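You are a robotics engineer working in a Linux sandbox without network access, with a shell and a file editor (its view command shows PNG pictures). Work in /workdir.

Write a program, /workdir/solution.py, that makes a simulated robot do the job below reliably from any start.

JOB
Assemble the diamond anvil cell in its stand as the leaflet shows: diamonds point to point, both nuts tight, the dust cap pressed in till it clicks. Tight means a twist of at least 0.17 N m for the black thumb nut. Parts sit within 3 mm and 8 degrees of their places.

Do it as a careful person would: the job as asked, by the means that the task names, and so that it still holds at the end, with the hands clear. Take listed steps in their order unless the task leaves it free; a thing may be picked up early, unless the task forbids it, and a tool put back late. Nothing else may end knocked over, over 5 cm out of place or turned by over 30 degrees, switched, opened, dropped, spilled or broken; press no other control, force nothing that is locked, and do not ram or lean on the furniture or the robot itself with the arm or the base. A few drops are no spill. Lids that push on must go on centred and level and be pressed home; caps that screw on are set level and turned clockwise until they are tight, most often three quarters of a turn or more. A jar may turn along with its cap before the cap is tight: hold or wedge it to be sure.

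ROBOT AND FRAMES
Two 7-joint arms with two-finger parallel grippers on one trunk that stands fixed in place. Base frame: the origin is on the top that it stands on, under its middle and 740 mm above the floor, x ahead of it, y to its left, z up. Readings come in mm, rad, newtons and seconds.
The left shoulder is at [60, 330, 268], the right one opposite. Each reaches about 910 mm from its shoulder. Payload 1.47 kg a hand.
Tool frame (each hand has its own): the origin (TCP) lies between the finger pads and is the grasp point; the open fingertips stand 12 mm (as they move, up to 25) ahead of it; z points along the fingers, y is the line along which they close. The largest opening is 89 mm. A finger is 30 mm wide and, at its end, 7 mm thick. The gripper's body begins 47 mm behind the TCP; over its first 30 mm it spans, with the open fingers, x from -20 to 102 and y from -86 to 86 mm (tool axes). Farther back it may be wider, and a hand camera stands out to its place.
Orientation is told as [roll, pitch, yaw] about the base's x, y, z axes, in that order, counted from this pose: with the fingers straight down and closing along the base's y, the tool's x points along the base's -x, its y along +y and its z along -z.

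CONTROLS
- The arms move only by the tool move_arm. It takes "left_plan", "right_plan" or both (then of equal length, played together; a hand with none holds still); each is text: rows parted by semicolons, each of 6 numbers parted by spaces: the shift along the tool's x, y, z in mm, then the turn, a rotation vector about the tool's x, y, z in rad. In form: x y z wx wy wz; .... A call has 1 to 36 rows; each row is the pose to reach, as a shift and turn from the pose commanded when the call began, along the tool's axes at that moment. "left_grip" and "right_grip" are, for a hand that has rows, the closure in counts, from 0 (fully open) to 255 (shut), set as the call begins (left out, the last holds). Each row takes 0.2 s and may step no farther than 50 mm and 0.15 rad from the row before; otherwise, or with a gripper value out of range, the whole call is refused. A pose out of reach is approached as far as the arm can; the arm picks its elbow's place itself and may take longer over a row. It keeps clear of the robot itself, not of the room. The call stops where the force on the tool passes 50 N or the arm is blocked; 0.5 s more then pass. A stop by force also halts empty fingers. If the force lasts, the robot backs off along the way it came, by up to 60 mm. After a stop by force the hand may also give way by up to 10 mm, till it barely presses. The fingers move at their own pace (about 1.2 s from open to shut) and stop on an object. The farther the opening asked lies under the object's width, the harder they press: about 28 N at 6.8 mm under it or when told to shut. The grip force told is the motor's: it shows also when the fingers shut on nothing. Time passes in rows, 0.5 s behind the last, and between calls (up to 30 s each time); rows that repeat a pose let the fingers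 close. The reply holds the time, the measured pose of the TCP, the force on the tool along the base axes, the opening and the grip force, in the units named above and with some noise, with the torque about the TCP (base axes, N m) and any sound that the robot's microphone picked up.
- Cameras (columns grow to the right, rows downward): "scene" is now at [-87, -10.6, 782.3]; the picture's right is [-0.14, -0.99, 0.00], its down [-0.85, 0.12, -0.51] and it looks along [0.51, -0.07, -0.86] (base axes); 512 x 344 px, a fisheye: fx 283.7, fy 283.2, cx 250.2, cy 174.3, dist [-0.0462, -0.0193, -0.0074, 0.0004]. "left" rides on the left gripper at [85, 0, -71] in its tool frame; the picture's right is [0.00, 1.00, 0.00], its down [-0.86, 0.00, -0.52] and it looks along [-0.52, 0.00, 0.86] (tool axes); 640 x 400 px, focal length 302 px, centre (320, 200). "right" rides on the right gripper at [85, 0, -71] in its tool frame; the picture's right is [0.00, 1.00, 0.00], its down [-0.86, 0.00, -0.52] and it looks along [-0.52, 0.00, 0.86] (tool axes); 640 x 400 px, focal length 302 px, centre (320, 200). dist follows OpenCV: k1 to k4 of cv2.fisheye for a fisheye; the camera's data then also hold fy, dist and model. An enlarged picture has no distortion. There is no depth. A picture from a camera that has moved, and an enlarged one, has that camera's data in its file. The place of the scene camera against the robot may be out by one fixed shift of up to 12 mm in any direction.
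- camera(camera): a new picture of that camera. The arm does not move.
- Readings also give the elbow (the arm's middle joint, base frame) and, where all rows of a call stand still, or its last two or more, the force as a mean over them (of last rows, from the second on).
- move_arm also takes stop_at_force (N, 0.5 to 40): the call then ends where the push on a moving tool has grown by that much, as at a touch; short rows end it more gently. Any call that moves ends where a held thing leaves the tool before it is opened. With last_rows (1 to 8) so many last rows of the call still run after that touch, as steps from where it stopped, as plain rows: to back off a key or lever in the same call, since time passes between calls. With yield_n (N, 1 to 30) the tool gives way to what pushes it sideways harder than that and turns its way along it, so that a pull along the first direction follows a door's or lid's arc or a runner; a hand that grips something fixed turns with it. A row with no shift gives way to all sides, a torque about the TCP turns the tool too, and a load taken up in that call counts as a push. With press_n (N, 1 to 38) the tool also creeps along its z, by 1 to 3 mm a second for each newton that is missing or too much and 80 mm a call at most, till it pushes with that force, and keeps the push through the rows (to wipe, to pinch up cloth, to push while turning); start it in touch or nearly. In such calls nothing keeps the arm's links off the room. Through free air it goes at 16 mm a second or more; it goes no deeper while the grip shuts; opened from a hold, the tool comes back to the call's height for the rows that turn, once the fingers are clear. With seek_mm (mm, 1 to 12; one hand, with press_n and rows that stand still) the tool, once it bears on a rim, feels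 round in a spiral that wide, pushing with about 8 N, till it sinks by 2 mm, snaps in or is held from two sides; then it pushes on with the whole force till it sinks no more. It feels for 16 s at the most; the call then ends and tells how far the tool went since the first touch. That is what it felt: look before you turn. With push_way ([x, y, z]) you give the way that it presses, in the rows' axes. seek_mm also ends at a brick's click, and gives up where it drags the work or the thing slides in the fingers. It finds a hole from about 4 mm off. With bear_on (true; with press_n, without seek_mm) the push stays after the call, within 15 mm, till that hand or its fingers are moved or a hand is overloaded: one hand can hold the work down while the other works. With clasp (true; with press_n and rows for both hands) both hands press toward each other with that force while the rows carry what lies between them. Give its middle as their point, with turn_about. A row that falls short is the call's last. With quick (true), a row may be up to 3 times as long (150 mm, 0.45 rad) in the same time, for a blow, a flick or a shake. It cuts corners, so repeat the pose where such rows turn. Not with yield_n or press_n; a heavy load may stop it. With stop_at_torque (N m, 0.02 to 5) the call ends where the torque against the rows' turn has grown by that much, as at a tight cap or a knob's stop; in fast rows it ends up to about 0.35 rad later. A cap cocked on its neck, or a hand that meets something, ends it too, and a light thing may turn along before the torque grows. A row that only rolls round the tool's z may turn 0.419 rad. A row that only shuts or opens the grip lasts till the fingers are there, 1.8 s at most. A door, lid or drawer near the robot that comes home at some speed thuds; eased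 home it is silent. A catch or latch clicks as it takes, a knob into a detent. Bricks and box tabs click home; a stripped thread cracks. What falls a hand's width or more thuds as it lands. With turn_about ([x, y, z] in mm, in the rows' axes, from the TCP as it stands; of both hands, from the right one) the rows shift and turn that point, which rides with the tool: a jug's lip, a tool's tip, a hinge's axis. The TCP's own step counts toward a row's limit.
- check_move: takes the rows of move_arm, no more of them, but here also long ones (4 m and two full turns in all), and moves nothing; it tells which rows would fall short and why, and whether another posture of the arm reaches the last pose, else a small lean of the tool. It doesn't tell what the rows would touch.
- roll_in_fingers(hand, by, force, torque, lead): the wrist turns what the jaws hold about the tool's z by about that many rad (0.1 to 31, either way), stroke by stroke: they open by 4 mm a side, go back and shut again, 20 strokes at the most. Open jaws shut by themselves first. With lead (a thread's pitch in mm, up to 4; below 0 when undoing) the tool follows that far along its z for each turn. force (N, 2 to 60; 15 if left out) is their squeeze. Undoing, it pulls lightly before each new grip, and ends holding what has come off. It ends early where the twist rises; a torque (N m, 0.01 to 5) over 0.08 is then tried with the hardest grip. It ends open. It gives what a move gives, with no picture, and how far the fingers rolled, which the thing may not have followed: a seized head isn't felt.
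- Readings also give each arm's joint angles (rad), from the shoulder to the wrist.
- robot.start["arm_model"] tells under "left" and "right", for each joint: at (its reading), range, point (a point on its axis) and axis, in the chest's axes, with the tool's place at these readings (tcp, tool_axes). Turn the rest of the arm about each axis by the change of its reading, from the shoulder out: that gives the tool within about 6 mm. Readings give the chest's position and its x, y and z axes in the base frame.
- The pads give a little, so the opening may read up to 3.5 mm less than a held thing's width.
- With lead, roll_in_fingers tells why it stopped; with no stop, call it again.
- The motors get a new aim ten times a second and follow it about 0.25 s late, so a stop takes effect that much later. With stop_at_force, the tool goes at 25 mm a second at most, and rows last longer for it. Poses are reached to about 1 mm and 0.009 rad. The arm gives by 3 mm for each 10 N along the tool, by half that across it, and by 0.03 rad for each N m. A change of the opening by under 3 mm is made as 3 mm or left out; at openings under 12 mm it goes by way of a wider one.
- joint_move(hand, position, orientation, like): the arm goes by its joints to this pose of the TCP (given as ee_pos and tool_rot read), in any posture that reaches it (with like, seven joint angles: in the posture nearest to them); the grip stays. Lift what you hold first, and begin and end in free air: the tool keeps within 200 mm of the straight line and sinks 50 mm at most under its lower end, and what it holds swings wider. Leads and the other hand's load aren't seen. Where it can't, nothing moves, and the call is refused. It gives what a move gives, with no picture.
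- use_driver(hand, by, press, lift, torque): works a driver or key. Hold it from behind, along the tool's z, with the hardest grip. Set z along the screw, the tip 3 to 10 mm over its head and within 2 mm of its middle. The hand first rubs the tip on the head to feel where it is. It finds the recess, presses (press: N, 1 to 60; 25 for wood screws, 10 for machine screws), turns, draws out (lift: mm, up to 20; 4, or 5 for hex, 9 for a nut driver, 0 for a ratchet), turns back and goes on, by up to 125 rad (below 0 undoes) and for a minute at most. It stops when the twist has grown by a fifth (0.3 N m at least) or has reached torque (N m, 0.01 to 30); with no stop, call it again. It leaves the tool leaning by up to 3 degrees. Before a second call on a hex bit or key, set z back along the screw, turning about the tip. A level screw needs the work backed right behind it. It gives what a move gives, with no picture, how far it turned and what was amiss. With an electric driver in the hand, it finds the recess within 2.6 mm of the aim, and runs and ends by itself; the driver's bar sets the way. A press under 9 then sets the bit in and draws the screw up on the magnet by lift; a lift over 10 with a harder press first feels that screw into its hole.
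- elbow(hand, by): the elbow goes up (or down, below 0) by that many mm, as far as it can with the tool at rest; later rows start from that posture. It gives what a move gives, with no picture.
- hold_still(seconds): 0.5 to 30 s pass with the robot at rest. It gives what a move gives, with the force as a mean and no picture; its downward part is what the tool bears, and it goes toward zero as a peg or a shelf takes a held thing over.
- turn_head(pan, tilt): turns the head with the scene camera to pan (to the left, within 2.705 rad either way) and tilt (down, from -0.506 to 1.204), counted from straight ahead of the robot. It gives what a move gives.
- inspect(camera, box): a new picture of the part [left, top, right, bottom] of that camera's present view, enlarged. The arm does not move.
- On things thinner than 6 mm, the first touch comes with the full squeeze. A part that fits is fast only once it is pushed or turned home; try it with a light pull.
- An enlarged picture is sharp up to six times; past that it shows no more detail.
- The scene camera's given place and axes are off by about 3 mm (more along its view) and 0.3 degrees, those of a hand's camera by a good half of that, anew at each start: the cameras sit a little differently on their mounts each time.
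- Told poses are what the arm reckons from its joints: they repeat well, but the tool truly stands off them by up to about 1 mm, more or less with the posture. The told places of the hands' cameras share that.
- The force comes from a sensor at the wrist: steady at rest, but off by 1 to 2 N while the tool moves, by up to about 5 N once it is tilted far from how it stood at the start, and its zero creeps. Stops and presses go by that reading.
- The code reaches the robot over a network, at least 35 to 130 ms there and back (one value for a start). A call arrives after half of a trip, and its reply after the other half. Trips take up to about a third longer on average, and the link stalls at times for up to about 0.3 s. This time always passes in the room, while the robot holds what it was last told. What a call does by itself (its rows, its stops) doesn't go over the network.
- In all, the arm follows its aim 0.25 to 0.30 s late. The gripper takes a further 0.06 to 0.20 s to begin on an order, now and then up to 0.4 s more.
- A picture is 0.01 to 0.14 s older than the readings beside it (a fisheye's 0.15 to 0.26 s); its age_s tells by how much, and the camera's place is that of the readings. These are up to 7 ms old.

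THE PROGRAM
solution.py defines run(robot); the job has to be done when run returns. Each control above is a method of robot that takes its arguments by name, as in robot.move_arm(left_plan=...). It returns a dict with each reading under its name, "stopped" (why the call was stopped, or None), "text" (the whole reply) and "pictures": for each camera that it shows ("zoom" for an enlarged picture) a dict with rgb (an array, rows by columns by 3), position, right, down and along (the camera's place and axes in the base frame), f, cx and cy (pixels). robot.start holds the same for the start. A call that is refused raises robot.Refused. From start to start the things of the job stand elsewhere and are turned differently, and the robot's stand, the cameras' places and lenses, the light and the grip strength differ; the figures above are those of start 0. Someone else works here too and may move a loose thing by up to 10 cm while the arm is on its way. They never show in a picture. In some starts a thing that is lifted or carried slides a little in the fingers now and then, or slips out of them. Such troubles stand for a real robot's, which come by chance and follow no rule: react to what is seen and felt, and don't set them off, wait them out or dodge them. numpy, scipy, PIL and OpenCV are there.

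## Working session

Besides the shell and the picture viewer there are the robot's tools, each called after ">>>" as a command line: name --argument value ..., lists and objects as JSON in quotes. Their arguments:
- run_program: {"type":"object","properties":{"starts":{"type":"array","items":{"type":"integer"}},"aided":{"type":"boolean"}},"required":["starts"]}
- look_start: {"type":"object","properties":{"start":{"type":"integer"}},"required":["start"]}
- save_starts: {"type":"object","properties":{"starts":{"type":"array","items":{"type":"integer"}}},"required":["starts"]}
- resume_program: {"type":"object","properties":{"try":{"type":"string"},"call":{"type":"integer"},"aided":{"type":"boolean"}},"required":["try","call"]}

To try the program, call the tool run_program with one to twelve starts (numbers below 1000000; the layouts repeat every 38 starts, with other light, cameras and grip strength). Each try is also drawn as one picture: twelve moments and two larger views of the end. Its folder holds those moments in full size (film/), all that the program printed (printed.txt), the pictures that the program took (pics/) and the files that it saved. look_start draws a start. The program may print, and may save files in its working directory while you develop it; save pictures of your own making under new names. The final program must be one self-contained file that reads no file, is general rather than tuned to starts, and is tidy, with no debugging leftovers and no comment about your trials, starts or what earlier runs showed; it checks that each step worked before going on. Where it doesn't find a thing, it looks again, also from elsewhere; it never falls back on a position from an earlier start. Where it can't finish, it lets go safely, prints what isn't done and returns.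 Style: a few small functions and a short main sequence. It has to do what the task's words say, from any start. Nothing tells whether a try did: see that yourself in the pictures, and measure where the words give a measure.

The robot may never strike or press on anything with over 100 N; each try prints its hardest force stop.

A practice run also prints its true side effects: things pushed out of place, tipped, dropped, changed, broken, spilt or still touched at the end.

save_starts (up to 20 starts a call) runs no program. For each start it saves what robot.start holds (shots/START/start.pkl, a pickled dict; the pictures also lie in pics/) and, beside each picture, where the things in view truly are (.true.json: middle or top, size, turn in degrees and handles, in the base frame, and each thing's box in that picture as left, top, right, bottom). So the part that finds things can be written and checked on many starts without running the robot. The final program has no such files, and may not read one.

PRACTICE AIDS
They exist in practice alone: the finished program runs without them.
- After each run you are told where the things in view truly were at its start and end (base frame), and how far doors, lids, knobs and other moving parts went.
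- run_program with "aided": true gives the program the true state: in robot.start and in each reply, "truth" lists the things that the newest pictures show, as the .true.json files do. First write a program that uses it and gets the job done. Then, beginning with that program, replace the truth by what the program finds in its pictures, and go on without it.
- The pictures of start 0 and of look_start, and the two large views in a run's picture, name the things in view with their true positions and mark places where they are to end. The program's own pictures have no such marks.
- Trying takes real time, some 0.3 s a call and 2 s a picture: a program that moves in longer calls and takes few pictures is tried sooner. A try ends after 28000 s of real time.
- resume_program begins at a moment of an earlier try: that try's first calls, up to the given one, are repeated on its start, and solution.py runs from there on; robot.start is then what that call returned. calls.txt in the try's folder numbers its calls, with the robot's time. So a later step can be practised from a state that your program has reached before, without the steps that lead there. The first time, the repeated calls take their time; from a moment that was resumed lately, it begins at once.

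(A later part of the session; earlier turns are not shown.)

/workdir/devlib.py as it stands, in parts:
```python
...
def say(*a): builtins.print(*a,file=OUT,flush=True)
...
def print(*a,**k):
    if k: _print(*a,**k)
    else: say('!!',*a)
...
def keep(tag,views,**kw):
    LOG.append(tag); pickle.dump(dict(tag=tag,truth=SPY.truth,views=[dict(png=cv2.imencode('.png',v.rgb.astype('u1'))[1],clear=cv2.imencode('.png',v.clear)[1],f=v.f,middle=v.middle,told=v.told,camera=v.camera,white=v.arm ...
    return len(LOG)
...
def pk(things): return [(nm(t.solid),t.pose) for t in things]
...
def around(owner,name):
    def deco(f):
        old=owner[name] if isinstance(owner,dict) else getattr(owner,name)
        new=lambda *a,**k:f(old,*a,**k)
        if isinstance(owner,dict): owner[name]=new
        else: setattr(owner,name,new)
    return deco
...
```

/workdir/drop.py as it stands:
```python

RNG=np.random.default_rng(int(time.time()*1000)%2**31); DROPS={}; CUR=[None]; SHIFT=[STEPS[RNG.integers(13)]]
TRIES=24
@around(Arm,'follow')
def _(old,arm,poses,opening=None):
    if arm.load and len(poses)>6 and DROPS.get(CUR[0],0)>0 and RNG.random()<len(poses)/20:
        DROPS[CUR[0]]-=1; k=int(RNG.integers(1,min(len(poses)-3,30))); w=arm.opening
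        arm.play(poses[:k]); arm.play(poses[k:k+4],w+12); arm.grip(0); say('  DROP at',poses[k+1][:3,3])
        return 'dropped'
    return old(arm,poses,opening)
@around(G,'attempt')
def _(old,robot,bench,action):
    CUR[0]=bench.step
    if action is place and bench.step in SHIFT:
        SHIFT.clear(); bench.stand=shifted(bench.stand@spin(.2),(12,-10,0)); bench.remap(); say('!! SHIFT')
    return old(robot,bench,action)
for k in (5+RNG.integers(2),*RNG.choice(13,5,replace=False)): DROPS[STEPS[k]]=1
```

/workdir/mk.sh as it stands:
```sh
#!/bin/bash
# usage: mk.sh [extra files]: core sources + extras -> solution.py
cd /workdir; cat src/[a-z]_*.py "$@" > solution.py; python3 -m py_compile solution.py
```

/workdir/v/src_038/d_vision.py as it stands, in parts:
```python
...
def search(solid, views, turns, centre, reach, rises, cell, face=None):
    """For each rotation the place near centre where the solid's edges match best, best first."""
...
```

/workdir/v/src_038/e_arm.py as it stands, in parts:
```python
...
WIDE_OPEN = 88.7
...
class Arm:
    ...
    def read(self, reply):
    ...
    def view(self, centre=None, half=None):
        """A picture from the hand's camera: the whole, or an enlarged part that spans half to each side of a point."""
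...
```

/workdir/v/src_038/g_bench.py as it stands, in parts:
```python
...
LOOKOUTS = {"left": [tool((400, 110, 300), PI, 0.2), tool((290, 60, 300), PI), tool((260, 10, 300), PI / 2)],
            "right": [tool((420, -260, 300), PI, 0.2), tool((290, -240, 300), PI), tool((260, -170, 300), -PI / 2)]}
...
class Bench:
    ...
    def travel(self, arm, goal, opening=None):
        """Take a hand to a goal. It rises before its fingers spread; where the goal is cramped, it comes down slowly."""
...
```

```bash
cd /workdir && cat > t46.py <<'E'
import re,glob
for f in sorted(glob.glob('runs/0[34]*_start*/log.txt')):
    L=open(f).read().split('\n'); cur=None
    for i,l in enumerate(L):
        if l.startswith('== step') or l.startswith('-- '): cur=l
        if cur and cur.startswith('== step 7') and l.startswith('  in hand'):
            blk=L[i:i+9]
            ins=[b for b in blk if b.startswith('    insert')]
            if not ins: continue
            m=re.search(r'insert (\w+) cost \S+ \[([^]]*)\] lean \[([^]]*)\]',ins[0]); z=float(m[2].split()[2])
            st=[]
            for b in L[i+3:i+12]:
                if b.startswith(('==','--','!!')): break
                q=re.search(r"\} \[([^]]*)\] F",b)
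                if q: st.append(round(float(q[1].split(',')[2])-z,1))
            print(f[5:-8],m[1],z,m[3],st, re.sub(r'.*?\] (\[.*?\]).*',r'\1',l), blk[1][-22:])
E
python3 t46.py
```

```text
030_start16 left 91.3 10.5  4.6 [38.9, 22.6, 22.6, 19.2, 18.0, 16.7] [ 0.4 11.4  0.2]  [-0.1 -1.1 -0. ] 0.25
030_start2 left 91.2 -4.5 14.  [42.9, 24.6, 24.6, 18.2, 17.3, 17.0] [ 0.  -0.3 -0.1]  [ 0.4 -0.3 -0. ] 0.03
030_start2 right 89.4 -0.1  0.  [17.9, 1.4, 1.4] [0.  0.1 0.2]  [ 0.2 -0.2 -0. ] 0.12
030_start3 left 90.4 0.2 0.1 [44.1, 26.4, 26.4, 19.0, 19.0, 18.2] [0. 0. 0.]  [ 0.1 -0.4 -0. ] 0.08
030_start3 right 89.9 -0.1  0.2 [0.8] [-0.2  0.1  0. ]  [-0.6  1.1 -0. ] 0.11
030_start8 left 89.7  0.5 -0.2 [0.5] [-0.3 -0.2  0.2] [ 0.7  0.1 -0. ] -0.14
032_start10 left 89.9 13.7  6.5 [1.0] [ 0.1 -0.   0.2] [-1.1 -0.2  0. ] -0.11
032_start12 left 90.5  0.7 15.  [0.5] [-0.1 -0.   0.1]  [-0.1  0.2  0. ] 0.07
032_start14 right 90.0  2.4 15.  [-0.1] [0.4 0.1 0.7] [-0.  -0.7  0. ] -0.04
032_start15 left 90.3  0.2 -0.1 [1.0] [-0.1  0.  -0. ]  [-0.7 -0.4 -0. ] 0.41
032_start16 left 91.0 -0.1  0.1 [1.1] [ 0.  -0.2  0.1]  [-0.4 -0.6 -0. ] 0.28
032_start17 left 91.4 14.6  3.8 [0.3] [-0.  -0.1  0. ] [ 0.1  0.1 -0. ] -0.12
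032_start3 left 89.6 0.1 0.  [0.8] [-0.   0.1  0.1] [-0.5  0.6 -0. ] -0.10
032_start4 left 90.9 0.5 0.1 [0.5] [-0.4 -0.1  0.1] k55 [-0.  0. -0.] 0.02
032_start6 left 90.1 0.  0.4 [0.6] [ 0.3 -0.1  0.1]  [ 0.1 -0.3 -0. ] 0.14
032_start7 left 91.1 -0.4  0.1 [0.5] [ 0.5  0.1 -0.1] [-0.4 -1.  -0. ] -0.03
032_start9 right 95.9 -11.6   9.3 [0.2] [ 0.1  0.  -0. ]  [-0.1  0.  -0. ] 0.06
034_start1 left 91.8  0. -0. [0.4] [ 0.1 -0.  -0.1] [ 0.1 -0.6 -0. ] -0.11
034_start11 left 90.8 -0.2 -0.1 [0.6] [ 0.  -0.   0.1]  [-0.1  0.1  0. ] 0.18
034_start19 left 89.6 0.2 0.2 [1.2] [-0.   0.2 -0.1]  [ 0.9 -0.4 -0. ] 0.08
034_start2 left 90.2 -5.1 13.8 [0.8] [ 0.3 -0.2 -0.1] [ 0.1 -1.1  0. ] -0.20
034_start5 right 90.8 0.2 0.2 [0.7] [-0.3  0.1 -0.1] [ 0.2  0.8 -0. ] -0.06
034_start8 right 89.3 0.1 0.3 [0.9] [-0.1  0.2  0.2]  [-0.3  0.8  0. ] 0.08
035_start20 left 92.8  0.6 -0.4 [0.5] [-0.3 -0.5 -0.2]  [-0.2  1.1 -0.1] 0.88
035_start21 left 90.3 -0.  -0.1 [1.0] [ 0.  -0.1 -0.1] [ 0.6 -0.8  0. ] -0.11
035_start22 right 91.5 -0.5 -0.5 [3.5, 0.4, 0.4] [ 0.6 -0.2 -0.9]  [-2.4  0.4 -0. ] 0.32
035_start23 left 93.9 -14.9   0.1 [10.3, 0.5, 0.7] [ 0.6  0.1 -0.1] k45 [0.3 0.6 0. ] 0.18
035_start24 left 89.8 -0.2  0.1 [0.6] [ 0.1 -0.   0.1]  [-0.4 -0.3  0. ] 0.05
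035_start25 left 90.7  0.  -0.2 [0.5] [-0.2  0.1 -0. ] k45 [1.5 0.9 0. ] 0.25
035_start26 right 90.3 0.6 0.2 [0.3] [-0.4  0.1 -0. ]  [-0.3 -0.5 -0. ] 0.09
035_start27 left 89.7 -0.1 -0.1 [0.9] [ 0.2  0.1 -0.1]  [ 0.4 -0.2 -0. ] 0.04
035_start38 left 90.5  5.9 14.  [1.4] [-0.4  0.2  0.1] [-0.2 -0.6  0. ] -0.23
035_start51 left 90.3  0.1 -0.  [0.7] [-0.   0.2  0. ]  [-0.1 -0.1  0. ] 0.21
035_start56 right 91.5 0.2 0.  [0.4] [-0.3  0.   0. ] [ 0.2 -0.  -0. ] -0.00
035_start57 left 89.9  0.3 -0.1 [0.9] [-0.3  0.2  0.2] [-0.4  0.3  0. ] -0.09
036_start22 left 94.9 0.1 0.2 [0.7] [-0.4  0.2  0. ] [-0.  -0.8  0. ] -0.03
036_start39 left 90.3 -0.3  0.2 [0.4] [ 0.1  0.2 -0.1] [ 0.  -0.9 -0. ] -0.25
036_start43 left 90.4  0.  -0.5 [0.9] [-0.5  0.  -0.1] [ 0.1 -0.5 -0. ] -0.13
036_start45 left 90.7 -0.4  0.4 [0.6] [ 0.1 -0.   0. ]  [ 0.7 -0.6  0. ] 0.09
036_start49 left 90.6  0.3 -0.1 [0.9] [ 0.2  0.3 -0. ]  [ 0.6  0.9 -0. ] 0.24
036_start55 left 91.2 14.8  3.7 [7.6, 5.8, 6.0, 5.6, 5.7, 6.1] [ 0.1  0.3 -0.1] [ 0.5 -0.3  0. ] -0.00
036_start55 right 90.6 -0.1  0.5 [1.0] [-0.3 -0.1 -0.2] [-0.5  0.2  0. ] -0.08
036_start59 left 90.6 0.  0.7 [0.5] [ 0.4 -0.3  0.1] [-0.6 -1.  -0. ] -0.16
036_start62 left 90.6 -0.1 -0.2 [0.3] [-0.  -0.1  0.2]  [ 0.5 -0.1 -0. ] 0.03
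036_start64 right 90.6 0.2 0.1 [0.9] [-0.2  0.2  0.1]  [ 0.6 -0.4 -0. ] 0.02
036_start65 left 90.3  0.1 -0.2 [0.7] [-0.2  0.1  0.1] [ 0.4 -0.9 -0. ] -0.04
038_start40 left 91.2 -5.5 14.  [10.4, 2.6, 1.6, 0.9, 1.2] [0.6 0.1 0.1] [ 0.2  1.  -0. ] -0.01
038_start41 left 92.6 -0.1 -0.1 [0.9] [-0.1 -0.  -0.6]  [ 0.3 -0.1  0. ] 0.28
038_start42 left 89.6 -0.4 -0.4 [0.5] [ 0.3 -0.1  0.1] [ 0.  -0.3  0. ] -0.24
038_start44 left 97.1  0.1 -0.4 [0.9] [-0.3  0.4  0.3] [-0.3 -0.6  0. ] -0.17
038_start46 left 90.4  0.8 -0.1 [1.0] [-0.7 -0.1  0.1]  [ 0.5  0.  -0. ] 0.01
038_start47 right 94.4 -10.9  10.2 [1.0] [-0.1 -0.1  0.1] [ 0.1 -0.2 -0. ] -0.32
038_start48 left 89.7 13.5  6.8 [0.7] [0.2 0.1 0.1]  [-0.3 -0.7  0. ] 0.33
038_start50 left 89.8  0.5 14.6 [0.6] [ 0.  -0.3  0. ]  [-0.6 -0.8  0. ] 0.04
038_start52 right 90.4  2.7 14.9 [0.4] [-0.1  0.  -0.1]  [ 0.6 -0.1 -0. ] 0.10
038_start53 left 91.4 0.8 0.1 [0.6] [-0.7  0.2 -0.2] [-0.4  0.5 -0. ] -0.09
038_start93 left 91.3 14.5  4.1 [0.7] [ 0.3  0.  -0. ] [ 0.4 -0.1 -0. ] -0.03
038_start97 left 90.2 0.2 0.3 [0.5] [ 0.3 -0.   0. ] [-0.3 -1.   0. ] -0.09
041_start54 left 90.3 -0.1  0.5 [6.4, 6.4, 6.4, 6.2, 6.2, 6.3] [ 0.5 -0.1 -0. ] k54 [1.7 0.4 0. ] 0.05
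041_start54 right 90.6 -0.3  0.1 [0.8] [-0.2  0.2 -0. ]  [-0.7 -1.5  0. ] 0.19
041_start58 left 92.3 0.1 0.1 [5.0, 5.0, 5.0, 4.9, 5.1, 5.1] [-0.2  0.  -0.1]  [-0.6  0.  -0. ] 0.06
041_start58 right 90.4 0.3 0.2 [1.1] [-0.3  0.1  0.3] 40 [0.3 0.7 0. ] -0.14
041_start61 left 94.4 -15.2  -0.1 [9.8, 0.6, 0.6] [ 0.4 -0.1  0.2]  [-0.7  0.1  0. ] 0.16
041_start63 left 89.8 0.  0.2 [1.1] [0.1 0.1 0.3] [-0.8  0.4  0. ] -0.02
041_start76 left 91.3  5.8 13.9 [0.5] [-0.6 -0.   0.1]  [ 0.3 -0.2 -0. ] 0.01
041_start77 left 96.9 -0.1  0.8 [1.2] [0.  0.7 0.2]  [ 0.5 -0.   0. ] 0.08
041_start78 left 97.5 -6.  17.3 [1.1] [0.  3.4 0.1] [-0.3  0.1 -0. ] -0.09
041_start81 left 96.9  0.1 -0.3 [1.0] [-0.  -0.1 -0.1]  [-0.7 -0.3  0. ] 0.29
041_start83 left 90.7 -0.5  0.1 [0.6] [ 0.6 -0.1 -0.1]  [-0.7 -0.3  0. ] 0.13
041_start87 left 90.6  0.2 -0.4 [1.0] [-0.4  0.1 -0.2]  [ 0.  -0.9  0. ] 0.06
041_start89 left 90.1 0.3 0.1 [1.1] [0.  0.  0.1]  [-0.7 -0.4  0. ] 0.26
041_start94 right 91.9  0.4 -0.2 [0.9] [-0.3 -0.  -0.1] [-0.  -0.1  0. ] -0.00
```

```bash
cd /workdir && export OMP_NUM_THREADS=1 OPENBLAS_NUM_THREADS=1 && cat > same.py <<'E'

@around(Bench,'look_round')
def _(old,bench):
    if bench.surveys:
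        vs=[]
        for arm in reversed(bench.arms):
            for T in LOOKOUTS[arm.name]:
                bench.travel(arm,T,WIDE_OPEN); vs.append(arm.view())
        vs=vs[3:]+vs[:3]
        say('same k%d'%keep('same',vs,things=pk(bench.boards+bench.scenery+bench.loose),stand=bench.stand,done=len(bench.done),call=SPY.n))
    return old(bench)
E
cat smoke.py | head -40; cat dev.py; cat t45.py; ./mk.sh devlib.py drop.py same.py && python3 smoke.py
```

```text
# offline smoke test: whole job with a perfect mock robot and mock vision
exec(open('dev.py').read())
import symtable,builtins
src=''.join(open(f).read() for f in sorted(glob.glob('/workdir/src/[a-z]_*.py'))); ns={}; exec(src,ns)
def walk(t):
    for s in t.get_symbols():
        if t.get_name()!='top' and s.is_global() and s.is_referenced() and s.get_name() not in ns and not hasattr(builtins,s.get_name()): print('UNDEFINED',t.get_name(),s.get_name())
    for c in t.get_children(): walk(c)
walk(symtable.symtable(src,'s','exec'))
print('long lines',[i+1 for i,l in enumerate(src.split('\n')) if len(l)>130],len(src.split('\n')))
RUN=sys.argv[1] if len(sys.argv)>1 else '032_start7'
d=pickle.load(open(sorted(glob.glob('runs/%s/state_*'%RUN))[1],'rb'))
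class Mock:
    class Refused(Exception): pass
    def __init__(s): s.start=pickle.load(open('shots/%d/start.pkl'%(int(RUN[9:])%20),'rb')); s.r={k:v for k,v in s.start.items() if k!='pictures'}; s.r['stopped']=None; s.width=0
    def put(s,h,T): s.r[h+'_ee_pos']=T[:3,3]; s.r[h+'_tool_rot']=Rotation.from_matrix((T@FLIP)[:3,:3]).as_euler('xyz'); a=A[h]; P=a.posture(T); s.r[h+'_elbow']=P.elbow; s.r[h+'_joint angles']=[0]*6+[a.side*wrap(lean_and_yaw(T)[1]-P.easy_yaw)]
    def move_arm(s,**k):
        h='left' if 'left_plan' in k else 'right'; R=np.array([[0]*6]+[r.split() for r in k[h+'_plan'].split(';')],float); P=[pose(r[:3],r[3:]) for r in R]
        assert len(R)<=37 and all(norm((a-b)[:3,3])<50 and norm(rotvec(inv(a)@b))<.15 for a,b in zip(P,P[1:]))
        T=A[h].aim@P[-1]; who=sys._getframe(3).f_code.co_name; s.r['stopped']=None
        if 'stop_at_force' in k and who in('lower','press_home'): T=shifted(T,(7 if who=='lower' else 5)*UP); s.r['stopped']='touch'
        if k.get('stop_at_force')==3 and who=='set_down': T=shifted(T,8*UP); s.r['stopped']='touch'
        if k.get('press_n',0)>30: s.r['heard']='snap'
        if h+'_grip' in k: s.r[h+'_gripper_width']=88.7*(1-k[h+'_grip']/255) or (sys._getframe(3).f_locals['hold'].width if who=='take_hold' else 0)
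        s.put(h,T); return dict(s.r)
    def check_move(s,**k): return {'text':''}
    def elbow(s,**k): return dict(s.r)
    def inspect(s,camera,box): assert box[2]-box[0]>20 and box[3]-box[1]>20,box; return {'pictures':{'zoom':s.start['pictures'][camera]}}
    def roll_in_fingers(s,**k): return {**s.r,'stopped':'torque asked for'}
rb=Mock(); b=Bench(rb); A={a.name:a for a in b.arms}
b.boards,b.scenery,b.loose,b.stand=unpk(d['boards']),unpk(d['scenery']),unpk(d['loose']),d['stand']; b.lost=False; b.remap()
def examine(bench,solids,point,expected=None): bench.look(point,30); return Thing(solids[0],expected)
survey=lambda bench:(empty_hands(bench),setattr(bench,'lost',False)); check_hold=lambda *a:0; follow_stand=lambda *a:0; Bench=lambda r:b; TRIES=6
t=time.time(); run(rb); print('done',len(b.done),len(b.fastened),'%.0fs'%(time.time()-t))
import glob,pickle,time,sys
from types import SimpleNamespace as NS
for _f in sorted(glob.glob('/workdir/src/[a-z]_*.py')): exec(compile(open(_f).read(),_f,'exec'))
from mont import mont
np.set_printoptions(precision=2,suppress=True,linewidth=160)
def draw(view,items=(),col=(0,255,0),gamma=.7,scale=1):
    im=(255*(view.rgb[:,:,::-1]/255)**gamma).astype('u1').copy()
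    im=cv2.resize(im,None,fx=scale,fy=scale,interpolation=cv2.INTER_CUBIC)
    for solid,T in items:
        E=view.edges(solid,T)
        if len(E):
          for p in view.project(apply(T,E))[:,1::2].reshape(-1,2):
            cv2.circle(im,tuple(np.round(((p+.5)*scale-.5)*16).astype(int)),10,col,-1,cv2.LINE_AA,4)
    return im
def load(f):
    d=pickle.load(open(f,'rb')); vs=[]
    for w in d['views']:
        v=View.__new__(View); cam=w.pop('camera'); v.__dict__.update(w); v.arm=NS(mount=inv(v.told)@cam,white=w.get('white')); v.rgb=cv2.imdecode(w['png'],1).astype(np.float32); v.blockers=unpk(w.get('blk',[])); vs.append(v)
        if 'clear' in w: v.clear=cv2.imdecode(w['clear'],0)
        else:
            v.clear=np.pad(np.ones(np.subtract(v.rgb.shape[:2], 8), np.uint8), 4)
            if 'over' in d['tag']:
                for s in SIDES: cv2.fillConvexPoly(v.clear,np.array([(320+s*a,b) for a,b in((122,248),(155,248),(290,400),(130,400),(105,320))],'i4'),0)
    d['views']=vs; d['file']=f
    return d
def loads(pattern): return [load(f) for f in sorted(glob.glob(pattern))]
def show(T): return '%s %s'%(T[:3,3],np.degrees(rotvec(T)))
def things(pattern='runs/015*'):
    M=pickle.load(open('mounts.pkl','rb')); out=[]
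    for d in loads(pattern+'/k_*thing.pkl'):
        if len(d['views'])<2: continue
        d['run']=d['file'].split('/')[1]; n=d['thing']['name']; d['kind']=n.split()[0 if 'platen' in n else -1]
        for v in d['views']: v.arm.mount=M[d['run'],d['hand']][0]
        out.append(d)
    return out
def overs():
    D=loads('runs/015*/k_*over*'); M=pickle.load(open('mounts.pkl','rb')); out={}; W={}
    for l,r in zip(D[::2],D[1::2]):
        run=l['file'].split('/')[1]
        for d in (l,r):
            W[run,d['tag'][5:]]=w=np.median([v.plan(np.array([200,-50,0.]),100,4)[0] for v in d['views']],(0,1,2))
            for v in d['views']: v.arm.mount=M[run,d['tag'][5:]][0]; v.arm.white=w
        out[run]=(l['views']+r['views'],r['truth'])
    return out,W

def unpk(l): return [Thing(globals()[n],T) for n,T in l]
def K(run,n): return load(glob.glob('/workdir/runs/%s/k_%03d_*'%(run,n))[0])
def nm(s): return [k for k,v in globals().items() if v is s and k.isupper() and len(k)>2][0]
def fake_arm(name):
    a=Arm.__new__(Arm); a.name=name; a.side=1 if name=='left' else -1; a.shoulder=np.array([60,330*a.side,268]); a.load=None; a.way_back=[]; a.knocks=0; a.pose=a.aim=PARKED[name]; a.opening=88; a.winding=0; a.raise_elbow=lambda:0; a.go=lambda *x,**k:0; a.robot=NS(check_move=lambda **k:{'text':''}); return a
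def fake_bench(run,call):
    d=pickle.load(open('/workdir/runs/%s/state_%04d.pkl'%(run,call),'rb')); b=Bench.__new__(Bench)
    b.arms=[fake_arm('left'),fake_arm('right')]; b.unparked={b.arms[1]}; b.surveys=1; b.spent_grasps=[]; b.examined=[]; b.lost=False
    b.boards,b.scenery,b.loose,b.done,b.stand=unpk(d['boards']),unpk(d['scenery']),unpk(d['loose']),[STEPS[k] for k in d.get('dones',range(d['done']))],d['stand']; b.step=STEPS[d.get('step',d['done'])]; b.remap(); return b
def mk(at,lean,yaw): return pose(at,np.radians([*lean,0]))@spin(np.radians(yaw))@FLIP
def post_str(a,T):
    P=a.posture(T); return 'span %.0f bend %.2f wound %.2f strain %.1f'%(norm(P.wrist-a.shoulder),P.bend,wrap(lean_and_yaw(T)[1]-P.easy_yaw),a.strain(T))
from dev import *
b=fake_bench('041_start87',597); b.first_views=K('041_start87',1)['views']; ims=[]
for n in 68,75,82,89:
    d=K('041_start87',n)
    for v,w in zip(b.first_views,d['views']): v.arm=w.arm
    print([p.round().tolist() for p in islice(hunches(b,d['views'],CAP),6)])
    v=d['views'][4]; im=draw(v)
    for p in Thing(CART,b.boards[0].pose).pieces(): cv2.polylines(im,[cv2.convexHull(v.project(p).astype('i4'))],1,(0,255,0))
    ims.append(im)
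cv2.imwrite('o.png',np.hstack(ims[:2]))
P=np.array([126.,-460,9]); a=b.arms[1]
o=b.choose(b.viewpoints(b.nearest_arms(P),P,[])); print('view',o.cost,o.pose[:3,3],np.degrees(lean_and_yaw(o.pose)[0]),apply(o.pose,LENS))
o=b.choose(b.viewpoints(b.nearest_arms(P),P,[NS(camera=pose(apply(o.pose,LENS)))])); print('view',o.cost,o.pose[:3,3],np.degrees(lean_and_yaw(o.pose)[0]),apply(o.pose,LENS))
for h in 0,1.5,3,4.5:
    o=b.choose(grasps(b,Thing(CAP,pose(P)@leaning(PI/2,h)),PITCHES),90); print(o.cost,o.pose[:3,3],np.degrees(lean_and_yaw(o.pose)[0]),o.detail[1])
long lines [] 1517
done 13 3 42s
```

```bash
cd /workdir && cat src/d_vision.py
```

```text
# ---------------------------------------------------------------- seeing

class View:
    """A picture from an arm's camera, with the things that stand in its way."""

    def __init__(self, picture, arm):
        self.rgb, self.arm = picture["rgb"].astype(np.float32), arm
        self.f, self.middle = picture["f"], np.array([picture["cx"], picture["cy"]]) - 0.5
        self.told = pose(picture["position"])
        self.told[:3, :3] = Rotation.from_matrix(np.transpose([picture[k] for k in ("right", "down", "along")])).as_matrix()
        self.blockers = []
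        self.clear = np.pad(np.ones(np.subtract(self.rgb.shape[:2], 8), np.uint8), 4)

    @property
    def camera(self):
        return self.told @ self.arm.mount

    def project(self, points):
        p = apply(inv(self.camera), points)
        return self.middle + self.f * p[..., :2] / np.maximum(p[..., 2:], 1)

    def rays(self, pixels):
        return unit(np.c_[(pixels - self.middle) / self.f, np.ones(len(pixels))] @ self.camera[:3, :3].T)

    def sample(self, pixels, image=None):
        flat = pixels.reshape(len(pixels), -1, 2).astype(np.float32)
        found = cv2.remap(self.rgb if image is None else image, flat, None, cv2.INTER_LINEAR,
                          borderMode=cv2.BORDER_REPLICATE)
        return found.reshape(*pixels.shape[:-1], *found.shape[2:])

    def outline(self, points):
        """The pixels that the hull of these points takes up."""
        hull = cv2.convexHull(self.project(points).clip(-3e4, 3e4).round().astype(np.int32))
        return cv2.fillConvexPoly(np.zeros_like(self.clear), hull, 1) > 0

    def without(self, things, grown=3):
        """The same view with these things masked out."""
        view = copy.copy(self)
        for piece in [p for thing in things for p in thing.pieces(grown)]:
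            view.clear = view.clear * ~self.outline(piece)
        return view

    def covers(self, points):
        pixels = self.project(points).clip(0, np.subtract(self.clear.shape[::-1], 1)).astype(int)
        return self.clear[pixels[..., 1], pixels[..., 0]] > 0

    def shows(self, points):
        """Which of these points lie in the picture, with nothing known in front of them."""
        seen = self.covers(points)
        for thing in self.blockers:
            back = inv(thing.pose)
            seen &= ~thing.solid.hides(apply(back, points), apply(back, self.camera[:3, 3]), np.r_[1:20:2, 20:100:5])
        return seen

    def edges(self, solid, T):
        """The solid's visible pieces of edge, in its own frame."""
        edges = solid.edges(apply(inv(T), self.camera[:3, 3]))
        return edges[self.shows(apply(T, edges[:, [0, 7]].reshape(-1, 3))).reshape(-1, 2).all(1)]

    def plan(self, centre, half, cell):
        """The picture as it falls on a level grid, and which of the grid's points it covers."""
        points, blur = grid(centre, half, cell), 0.4 * cell * self.f / norm(self.camera[:3, 3] - centre)
        return self.sample(self.project(points), cv2.GaussianBlur(self.rgb, (0, 0), blur)), self.covers(points)

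    def tints(self):
        """Redness, blueness and lightness of each pixel, against the table's colour."""
        r, g, b = np.moveaxis(np.log(cv2.GaussianBlur(self.rgb, (0, 0), 0.8) / self.arm.white + 0.08), -1, 0)
        return np.stack([r - g, b - g, (r + g + b) / 3], -1)


def edge_maps(image, seen):
    """How plainly an edge runs across each of eight directions at each pixel, below 0 where there is none."""
    image = cv2.GaussianBlur(np.log(image + 15), (0, 0), 0.7)
    down, across = np.gradient(image, axis=(0, 1))
    slopes = [norm(down * np.cos(a) + across * np.sin(a), axis=-1) for a in np.arange(8) * PI / 8]
    maps = [np.maximum(slopes[k] - slopes[k - 4], 0) for k in range(8)]
    return np.array([(m / (m + 0.06) - 0.25) * seen for m in maps], np.float32)


def search(solid, views, turns, centre, reach, rises, cell, face=None):
    """For each rotation the place near centre where the solid's edges match best, best first."""
    n, middle = round(reach / cell), centre + (face or solid.face) * UP
    half = reach + 1.5 * norm(solid.creases, axis=-1).max() + 2 * max(np.abs(rises))
    maps = [edge_maps(*view.plan(middle, half, cell)) for view in views]
    size, found = maps[0].shape[1], []
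    for turn in turns:
        T, total = moved_to(turn, centre), 0
        for view, m in zip(views, maps):
            eye = view.camera[:3, 3] - middle
            points = apply(T, solid.edges(apply(inv(T), eye + middle))[:, 1::2]) - middle
            flat = (eye + (points - eye) * eye[2] / (eye[2] - points[..., 2:]))[..., :2] / cell
            steady = abs(points[..., 2]) * reach < 2 * cell * eye[2]
            run = np.gradient(flat, axis=1)[steady]
            way = np.round(np.arctan2(run[:, 0], -run[:, 1]) * 8 / PI).astype(int) % 8
            slides = np.round(np.outer(rises, -eye[:2] / eye[2]) / cell).astype(int)
            k = n + np.abs(slides).max()
            at = np.clip(np.round(flat[steady]).astype(int) + size // 2 - k, 0, size - 2 * k - 1)
            windows = np.lib.stride_tricks.sliding_window_view(m, (2 * k + 1,) * 2, (1, 2))
            score = np.tensordot(norm(run, axis=1).astype(np.float32) * cell, windows[way, at[:, 0], at[:, 1]], 1)
            total = total + np.array([score[a:a + 2 * n + 1, b:b + 2 * n + 1] for a, b in slides + k - n])
        z, x, y = np.unravel_index(total.argmax(), total.shape)
        found.append((total.max(), shifted(T, ((x - n) * cell, (y - n) * cell, rises[z]))))
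    return [T for _, T in sorted(found, key=lambda f: -f[0])]


def match_edges(view, points, slack):
    """Look across each piece of edge for the real one: its normal, how far off it lies (px) and how plain it is."""
    pixels = view.project(points)
    scale = view.f / norm(points.mean((0, 1)) - view.camera[:3, 3])
    normals = unit(np.gradient(pixels, axis=1))[..., ::-1] * (1, -1)
    steps = np.arange(-np.ceil(5 * slack * scale) - 8, np.ceil(5 * slack * scale) + 9) / 2
    colours = view.sample(pixels[:, :, None] + steps[:, None] * normals[:, :, None]).mean(1)
    width = max(1.6, 0.5 * slack * scale)
    slope = norm(ndimage.gaussian_filter1d(colours, width, axis=1, order=1, mode="nearest"), axis=-1) * (width + 2)
    contrast = slope / (ndimage.gaussian_filter1d(colours.mean(-1), 2 * width, axis=1, mode="nearest") + 15)
    plain = (contrast ** 2 / (contrast ** 2 + 0.05 ** 2))[:, 1:-1]
    left, mid, right = slope[:, :-2], slope[:, 1:-1], slope[:, 2:]
    offsets = steps[1:-1] + 0.25 * (right - left) / np.maximum(2 * mid - left - right, 1e-6)
    merit = (mid > left) & (mid >= right)
    merit = merit * plain * np.exp(-0.5 * (offsets / max(slack * scale, 0.9)) ** 2)
    best = merit.argmax(1)[:, None]
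    merit, offsets = np.take_along_axis(merit, best, 1)[:, 0], np.take_along_axis(offsets, best, 1)[:, 0]
    return normals[:, 3:5].mean(1), np.where(merit > 0, offsets, 0), merit, norm(pixels[:, 7] - pixels[:, 0], axis=1) / scale


def nudged(T, step):
    """A pose shifted by step[:3] and turned about its own origin by step[3:], along the base's axes."""
    return moved_to(pose(turn=step[3:]) @ T, T[:3, 3] + step[:3])


def edge_equations(view, solid, T, slack):
    """Weighted linear equations for a nudge of the solid and of the camera, and the edges' merits and lengths."""
    points = apply(T, view.edges(solid, T))
    if len(points) < 3:
        return np.zeros((0, 13)), np.zeros(0), np.zeros(0)
    normals, offsets, merit, lengths = match_edges(view, points, slack)
    mid = points[:, 3:5].mean(1)
    p = apply(inv(view.camera), mid)
    own = view.f / p[:, 2:] * np.c_[normals, -(normals * p[:, :2]).sum(1) / p[:, 2]]
    pull = own @ view.camera[:3, :3].T
    rows = np.c_[pull, np.cross(mid - T[:3, 3], pull), -own, -np.cross(p, own), offsets]
    return rows * (np.sqrt(merit) * p[:, 2] / view.f / max(slack, 0.1))[:, None], merit, lengths


Match = namedtuple("Match", "solid pose score share")
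LOOSE, LEVEL = (5, 5, 5, 0.5, 0.5, 0.5), (20, 20, 0.005, 1e-5, 1e-5, 0.2)


def fit(solid, views, T, slack=0.8, free=LOOSE):
    """Draw a pose onto the pictures' edges, from about slack away; free is how far it may shift and turn."""
    moved, stiff = np.zeros(6), np.diag(1 / np.square(free))
    for s in [*np.geomspace(slack, 0.15, 7), 0.12, 0.12]:
        rows, merit, lengths = map(np.concatenate, zip(*[edge_equations(v, solid, T, s) for v in views]))
        step = np.linalg.solve(rows[:, :6].T @ rows[:, :6] + stiff, rows[:, :6].T @ rows[:, 12] - stiff @ moved)
        T, moved = nudged(T, step), moved + step
    return Match(solid, T, (merit - 0.35) @ lengths, merit @ lengths / max(lengths.sum(), 1))


def best(matches):
    return max(matches, key=lambda match: match.score, default=None)


def settle(solid, views, T):
    """The best match of a thing that stands level, a few mm from a pose."""
    found = search(solid, views, [T @ spin(a) for a in np.linspace(-0.06, 0.06, 9)], T[:3, 3], 14, [0], 0.7)
    return best(fit(solid, views, T, 0.7, LEVEL) for T in found[:3])


def fit_mount(arm, views, T):
    """Work out where a camera truly sits on its hand, from views all round the stand. Gives the stand's pose."""
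    def equations(view, seen, slack):
        rows, merit, lengths = edge_equations(view, GUIDES, seen, slack)
        rows[:, 12] += rows[:, :6] @ np.r_[(seen - T)[:3, 3], rotvec(seen @ inv(T))]
        return rows, merit @ lengths / max(lengths.sum(), 1)

    arm.mount = pose()
    moved, stiff = np.zeros(12), np.diag(1 / np.square([*LEVEL, 3, 3, 3, 0.005, 0.005, 0.005]))
    sightings = [settle(GUIDES, [view], T).pose for view in views]
    for slack in [*np.geomspace(0.8, 0.15, 12), 0.12, 0.12]:
        rows, shares = zip(*[equations(view, seen, slack) for view, seen in zip(views, sightings)])
        rows = np.concatenate(rows)
        step = np.linalg.solve(rows[:, :12].T @ rows[:, :12] + stiff, rows[:, :12].T @ rows[:, 12] - stiff @ moved)
        T, moved = nudged(T, step[:6]), moved + step
        arm.mount, sightings = pose(moved[6:9], moved[9:]), [T] * len(views)
    if np.mean(shares) < 0.6:
        raise Trouble("the pictures of the stand do not agree")
    return T


def find_level(solid, views, centre, reach, swing):
    """A large thing that stands on the table within reach of centre, turned by up to swing either way."""
    coarse = search(solid, views, map(spin, np.arange(-swing, swing, 0.03)), np.array([*centre, 0.0]), reach, [0], 4)
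    finer = [search(solid, views, [T @ spin(a) for a in (-0.02, 0, 0.02)], T[:3, 3], 40, [0], 2.5)[0] for T in coarse[:3]]
    return best(fit(solid, views, T, 2.5, LEVEL) for T in finer)


def unlike(tints, colours):
    """Squared distance of tints from the nearest of some colours, in units of their usual spread."""
    return np.min([(((tints - colour) / (0.1, 0.1, 0.3)) ** 2).sum(-1) for colour in colours], 0)


def blots(view, things, colours):
    """For each pixel, how surely it has one of these colours instead of that of the known thing or table there."""
    tints = view.tints()
    expected = np.zeros_like(tints)
    slabs = [p for thing in things for p in thing.pieces() if np.ptp(p[:, 0]) > 40]
    for piece in sorted(slabs, key=lambda p: p[:, 2].max()):
        inside = view.outline(piece) & (view.clear > 0)
        if inside.any():
            expected[inside] = np.median(tints[inside], 0)
    return np.clip(np.sqrt(unlike(tints, [expected])) - np.sqrt(unlike(tints, colours)), 0, 2) / 2


def texture(view):
    """For each pixel, how surely an edge runs through it."""
    slope = norm(np.gradient(view.tints(), axis=(0, 1)), axis=(0, 3))
    return slope ** 2 / (slope ** 2 + 0.04 ** 2)


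def convincing(match, views):
    """Whether most of a part's edges were found, with its own colour between them. A pin's must end where it does."""
    colours, core = KINDS[match.solid].colours, Thing(match.solid, match.pose).points(-1.5)
    strength = match.score / len(views) / KINDS[match.solid].score
    sunk = any(thing.solid.contains((inv(thing.pose) @ match.pose)[:3, 3]) for thing in views[0].blockers)
    if core[:, 2].min() < -2 or strength < (0.7 if colours else 1) or sunk and match.solid is ANVIL:
        return False
    if match.solid is PIN and len(views) > 1:
        beyond = best(fit(PIN, views, along(match.pose, 30 * s), 0.15, [1e-3] * 6) for s in SIDES)
        return match.share > 0.62 and (abs(match.pose[2, 2]) > 0.95 or max(2 * beyond.score, 40 / match.share) < match.score)
    if not colours or strength > 1 and match.share > 0.66 or strength > 1.4 and match.share > 0.52:
        return match.share > 0.52
    return match.share > 0.45 and np.mean(np.concatenate([unlike(v.tints()[v.outline(core)], colours) for v in views]) < 8) > 0.5


def attitudes(solid):
    """The rotations in which a loose part may be found."""
    if solid in PLATENS:
        return [spin(a) for a in np.arange(0, PI, 0.06)]
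    return leanings(np.linspace(0, PI / 2, 7) if solid in EITHER_WAY_UP else np.linspace(0, PI, 13), 0.26)


def sharpen(solid, views, T, lean, reach):
    """The best match close to a pose, leaning from it by up to so much."""
    turns = [turn @ T for turn in leanings(np.linspace(0, lean, 5), lean / 4)]
    found = search(solid, views, turns, T[:3, 3], reach, np.linspace(-reach, reach, 11), reach / 8)
    return best(fit(solid, views, T, reach / 6) for T in found[:4])


def strips(view, centre, width, count=3):
    """The ends, as pixels, of the plainest straight strips of this width near a point. Known posts do not count."""
    clear = view.without([Thing(Solid(t.solid.turned), t.pose) for t in view.blockers if t.solid.turned], 0).clear
    scale, found = view.f / norm(centre - view.camera[:3, 3]), []
    length, across, half = np.arange(-55, 56), np.arange(-28, 28, 0.25), round(2 * width)
    for angle in np.arange(0, PI, 0.025):
        ahead, aside = scale * spin(angle)[:2, :2]
        pixels = view.project(centre) + length[:, None, None] * ahead + across[:, None] * aside
        slope = norm(ndimage.gaussian_filter(np.log(view.sample(pixels) + 15), (2.5, 1.3, 0), (0, 1, 0)), axis=-1)
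        crest = slope >= ndimage.maximum_filter1d(slope, 5)
        edges = ndimage.maximum_filter1d(crest * slope ** 2 / (slope ** 2 + 0.012 ** 2), 3)
        both = np.sqrt(edges[:, :-2 * half] * edges[:, 2 * half:])
        gain = np.cumsum(np.where(view.sample(pixels[:, half:-half], clear), both - 0.25, -0.03), 0)
        runs = gain - np.minimum.accumulate(gain)
        last, column = np.unravel_index(runs.argmax(), runs.shape)
        found.append((runs.max(), pixels[[gain[:last + 1, column].argmin(), last], column + half]))
    scores = np.array([score for score, _ in found])
    scores *= scores >= ndimage.maximum_filter1d(scores, 9, mode="wrap")
    return [found[k][1] for k in np.argsort(-scores)[:count]]


def rod(views, ends):
    """The pose of a rod from its ends in two views. They count for less along a strip than across it."""
    rows = []
    for view, pixels in zip(views, ends):
        rays = view.rays(pixels)
        side = unit(np.cross(*rays))
        rows += [[np.r_[n, n @ view.camera[:3, 3]] for n in normals] for normals in ((side, side), 0.1 * np.cross(side, rays))]
    a, b = (np.linalg.lstsq(r[:, :3], r[:, 3], rcond=None)[0] for r in np.swapaxes(rows, 0, 1))
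    return pose((a + b) / 2) @ leaning(np.arccos(unit(a - b)[2]), heading(a - b))


def level_rod(view, ends, height):
    """The pose of a rod that lies level at this height, from its ends in one view."""
    eye, rays = view.camera[:3, 3], view.rays(ends)
    a, b = eye + rays * (height - eye[2]) / rays[:, 2:]
    return pose((a + b) / 2) @ leaning(PI / 2, heading(a - b))


def find_fallen_pin(views, centre):
    """The pin's highlights look like its edges, so rough matches are slid about on the ground till the true ones take."""
    def aloft(T):
        return ground.gap(apply(T, np.outer(range(-26, 27, 2), UP)), 0) - 4.2

    def plainness(T):
        return sum((merit - 0.35) @ lengths for _, merit, lengths in (edge_equations(view, PIN, T, 0.4) for view in views))

    def slid(T):
        aside = unit(np.cross(T[:3, 2], UP))
        poses = [shifted(along(T, a), b * aside) for a, b in product(range(-18, 19, 2), np.arange(-7, 7.1, 0.7))]
        return sorted((shifted(T, -aloft(T) * UP) for T in poses), key=plainness)[-5:]

    ground = Ground(views[0].blockers)
    ends = [strips(view, centre, KINDS[PIN].width) for view in views]
    rough = [fit(PIN, views, rod(views, (a, b[::way])), 1) for a, b, way in product(*ends, SIDES)]
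    guesses = [m.pose for m in sorted(rough, key=lambda m: 2 * abs(aloft(m.pose)) - m.score)[:2]]
    guesses += [level_rod(view, found[0], centre[2]) for view, found in zip(views, ends)]
    matches = [fit(PIN, views, T, 0.6) for guess in guesses for T in slid(guess)]
    return best(m._replace(score=m.score - 12 * max(0, abs(aloft(m.pose)) - 1.2)) for m in matches)


def find_pin(views, centre):
    """A pin that stands at a point, else one that has fallen near it."""
    turns = leanings(np.linspace(0, 0.2, 5), 0.05)
    found = search(PIN, views, turns, np.array([*centre[:2], 45]), 10, range(-17, 18), 0.7, face=20)
    match = best(fit(PIN, views, T, 1) for T in found[:8])
    return match if convincing(match, views) else find_fallen_pin(views, centre)


def find_part(solid, views, centre, reach):
    """The likeliest pose of a part within reach of a point."""
    if solid is PIN:
        return find_pin(views, centre)
    if solid in PLATENS:
        return sharpen(solid, views, search(solid, views, attitudes(solid), centre, reach, range(-9, 10, 2), 1.5)[0], 0.32, 7)
    found = search(solid, views, attitudes(solid), centre, reach, range(-9, 10), 0.5)
    rough = best(fit(solid, views, T, 0.6) for T in found[:6])
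    end_for_end = along(rough.pose, sum(KINDS[solid].band)) @ FLIP
    return best([rough, *[sharpen(solid, views, T, 0.16, 2) for T in (rough.pose, end_for_end)]])
```

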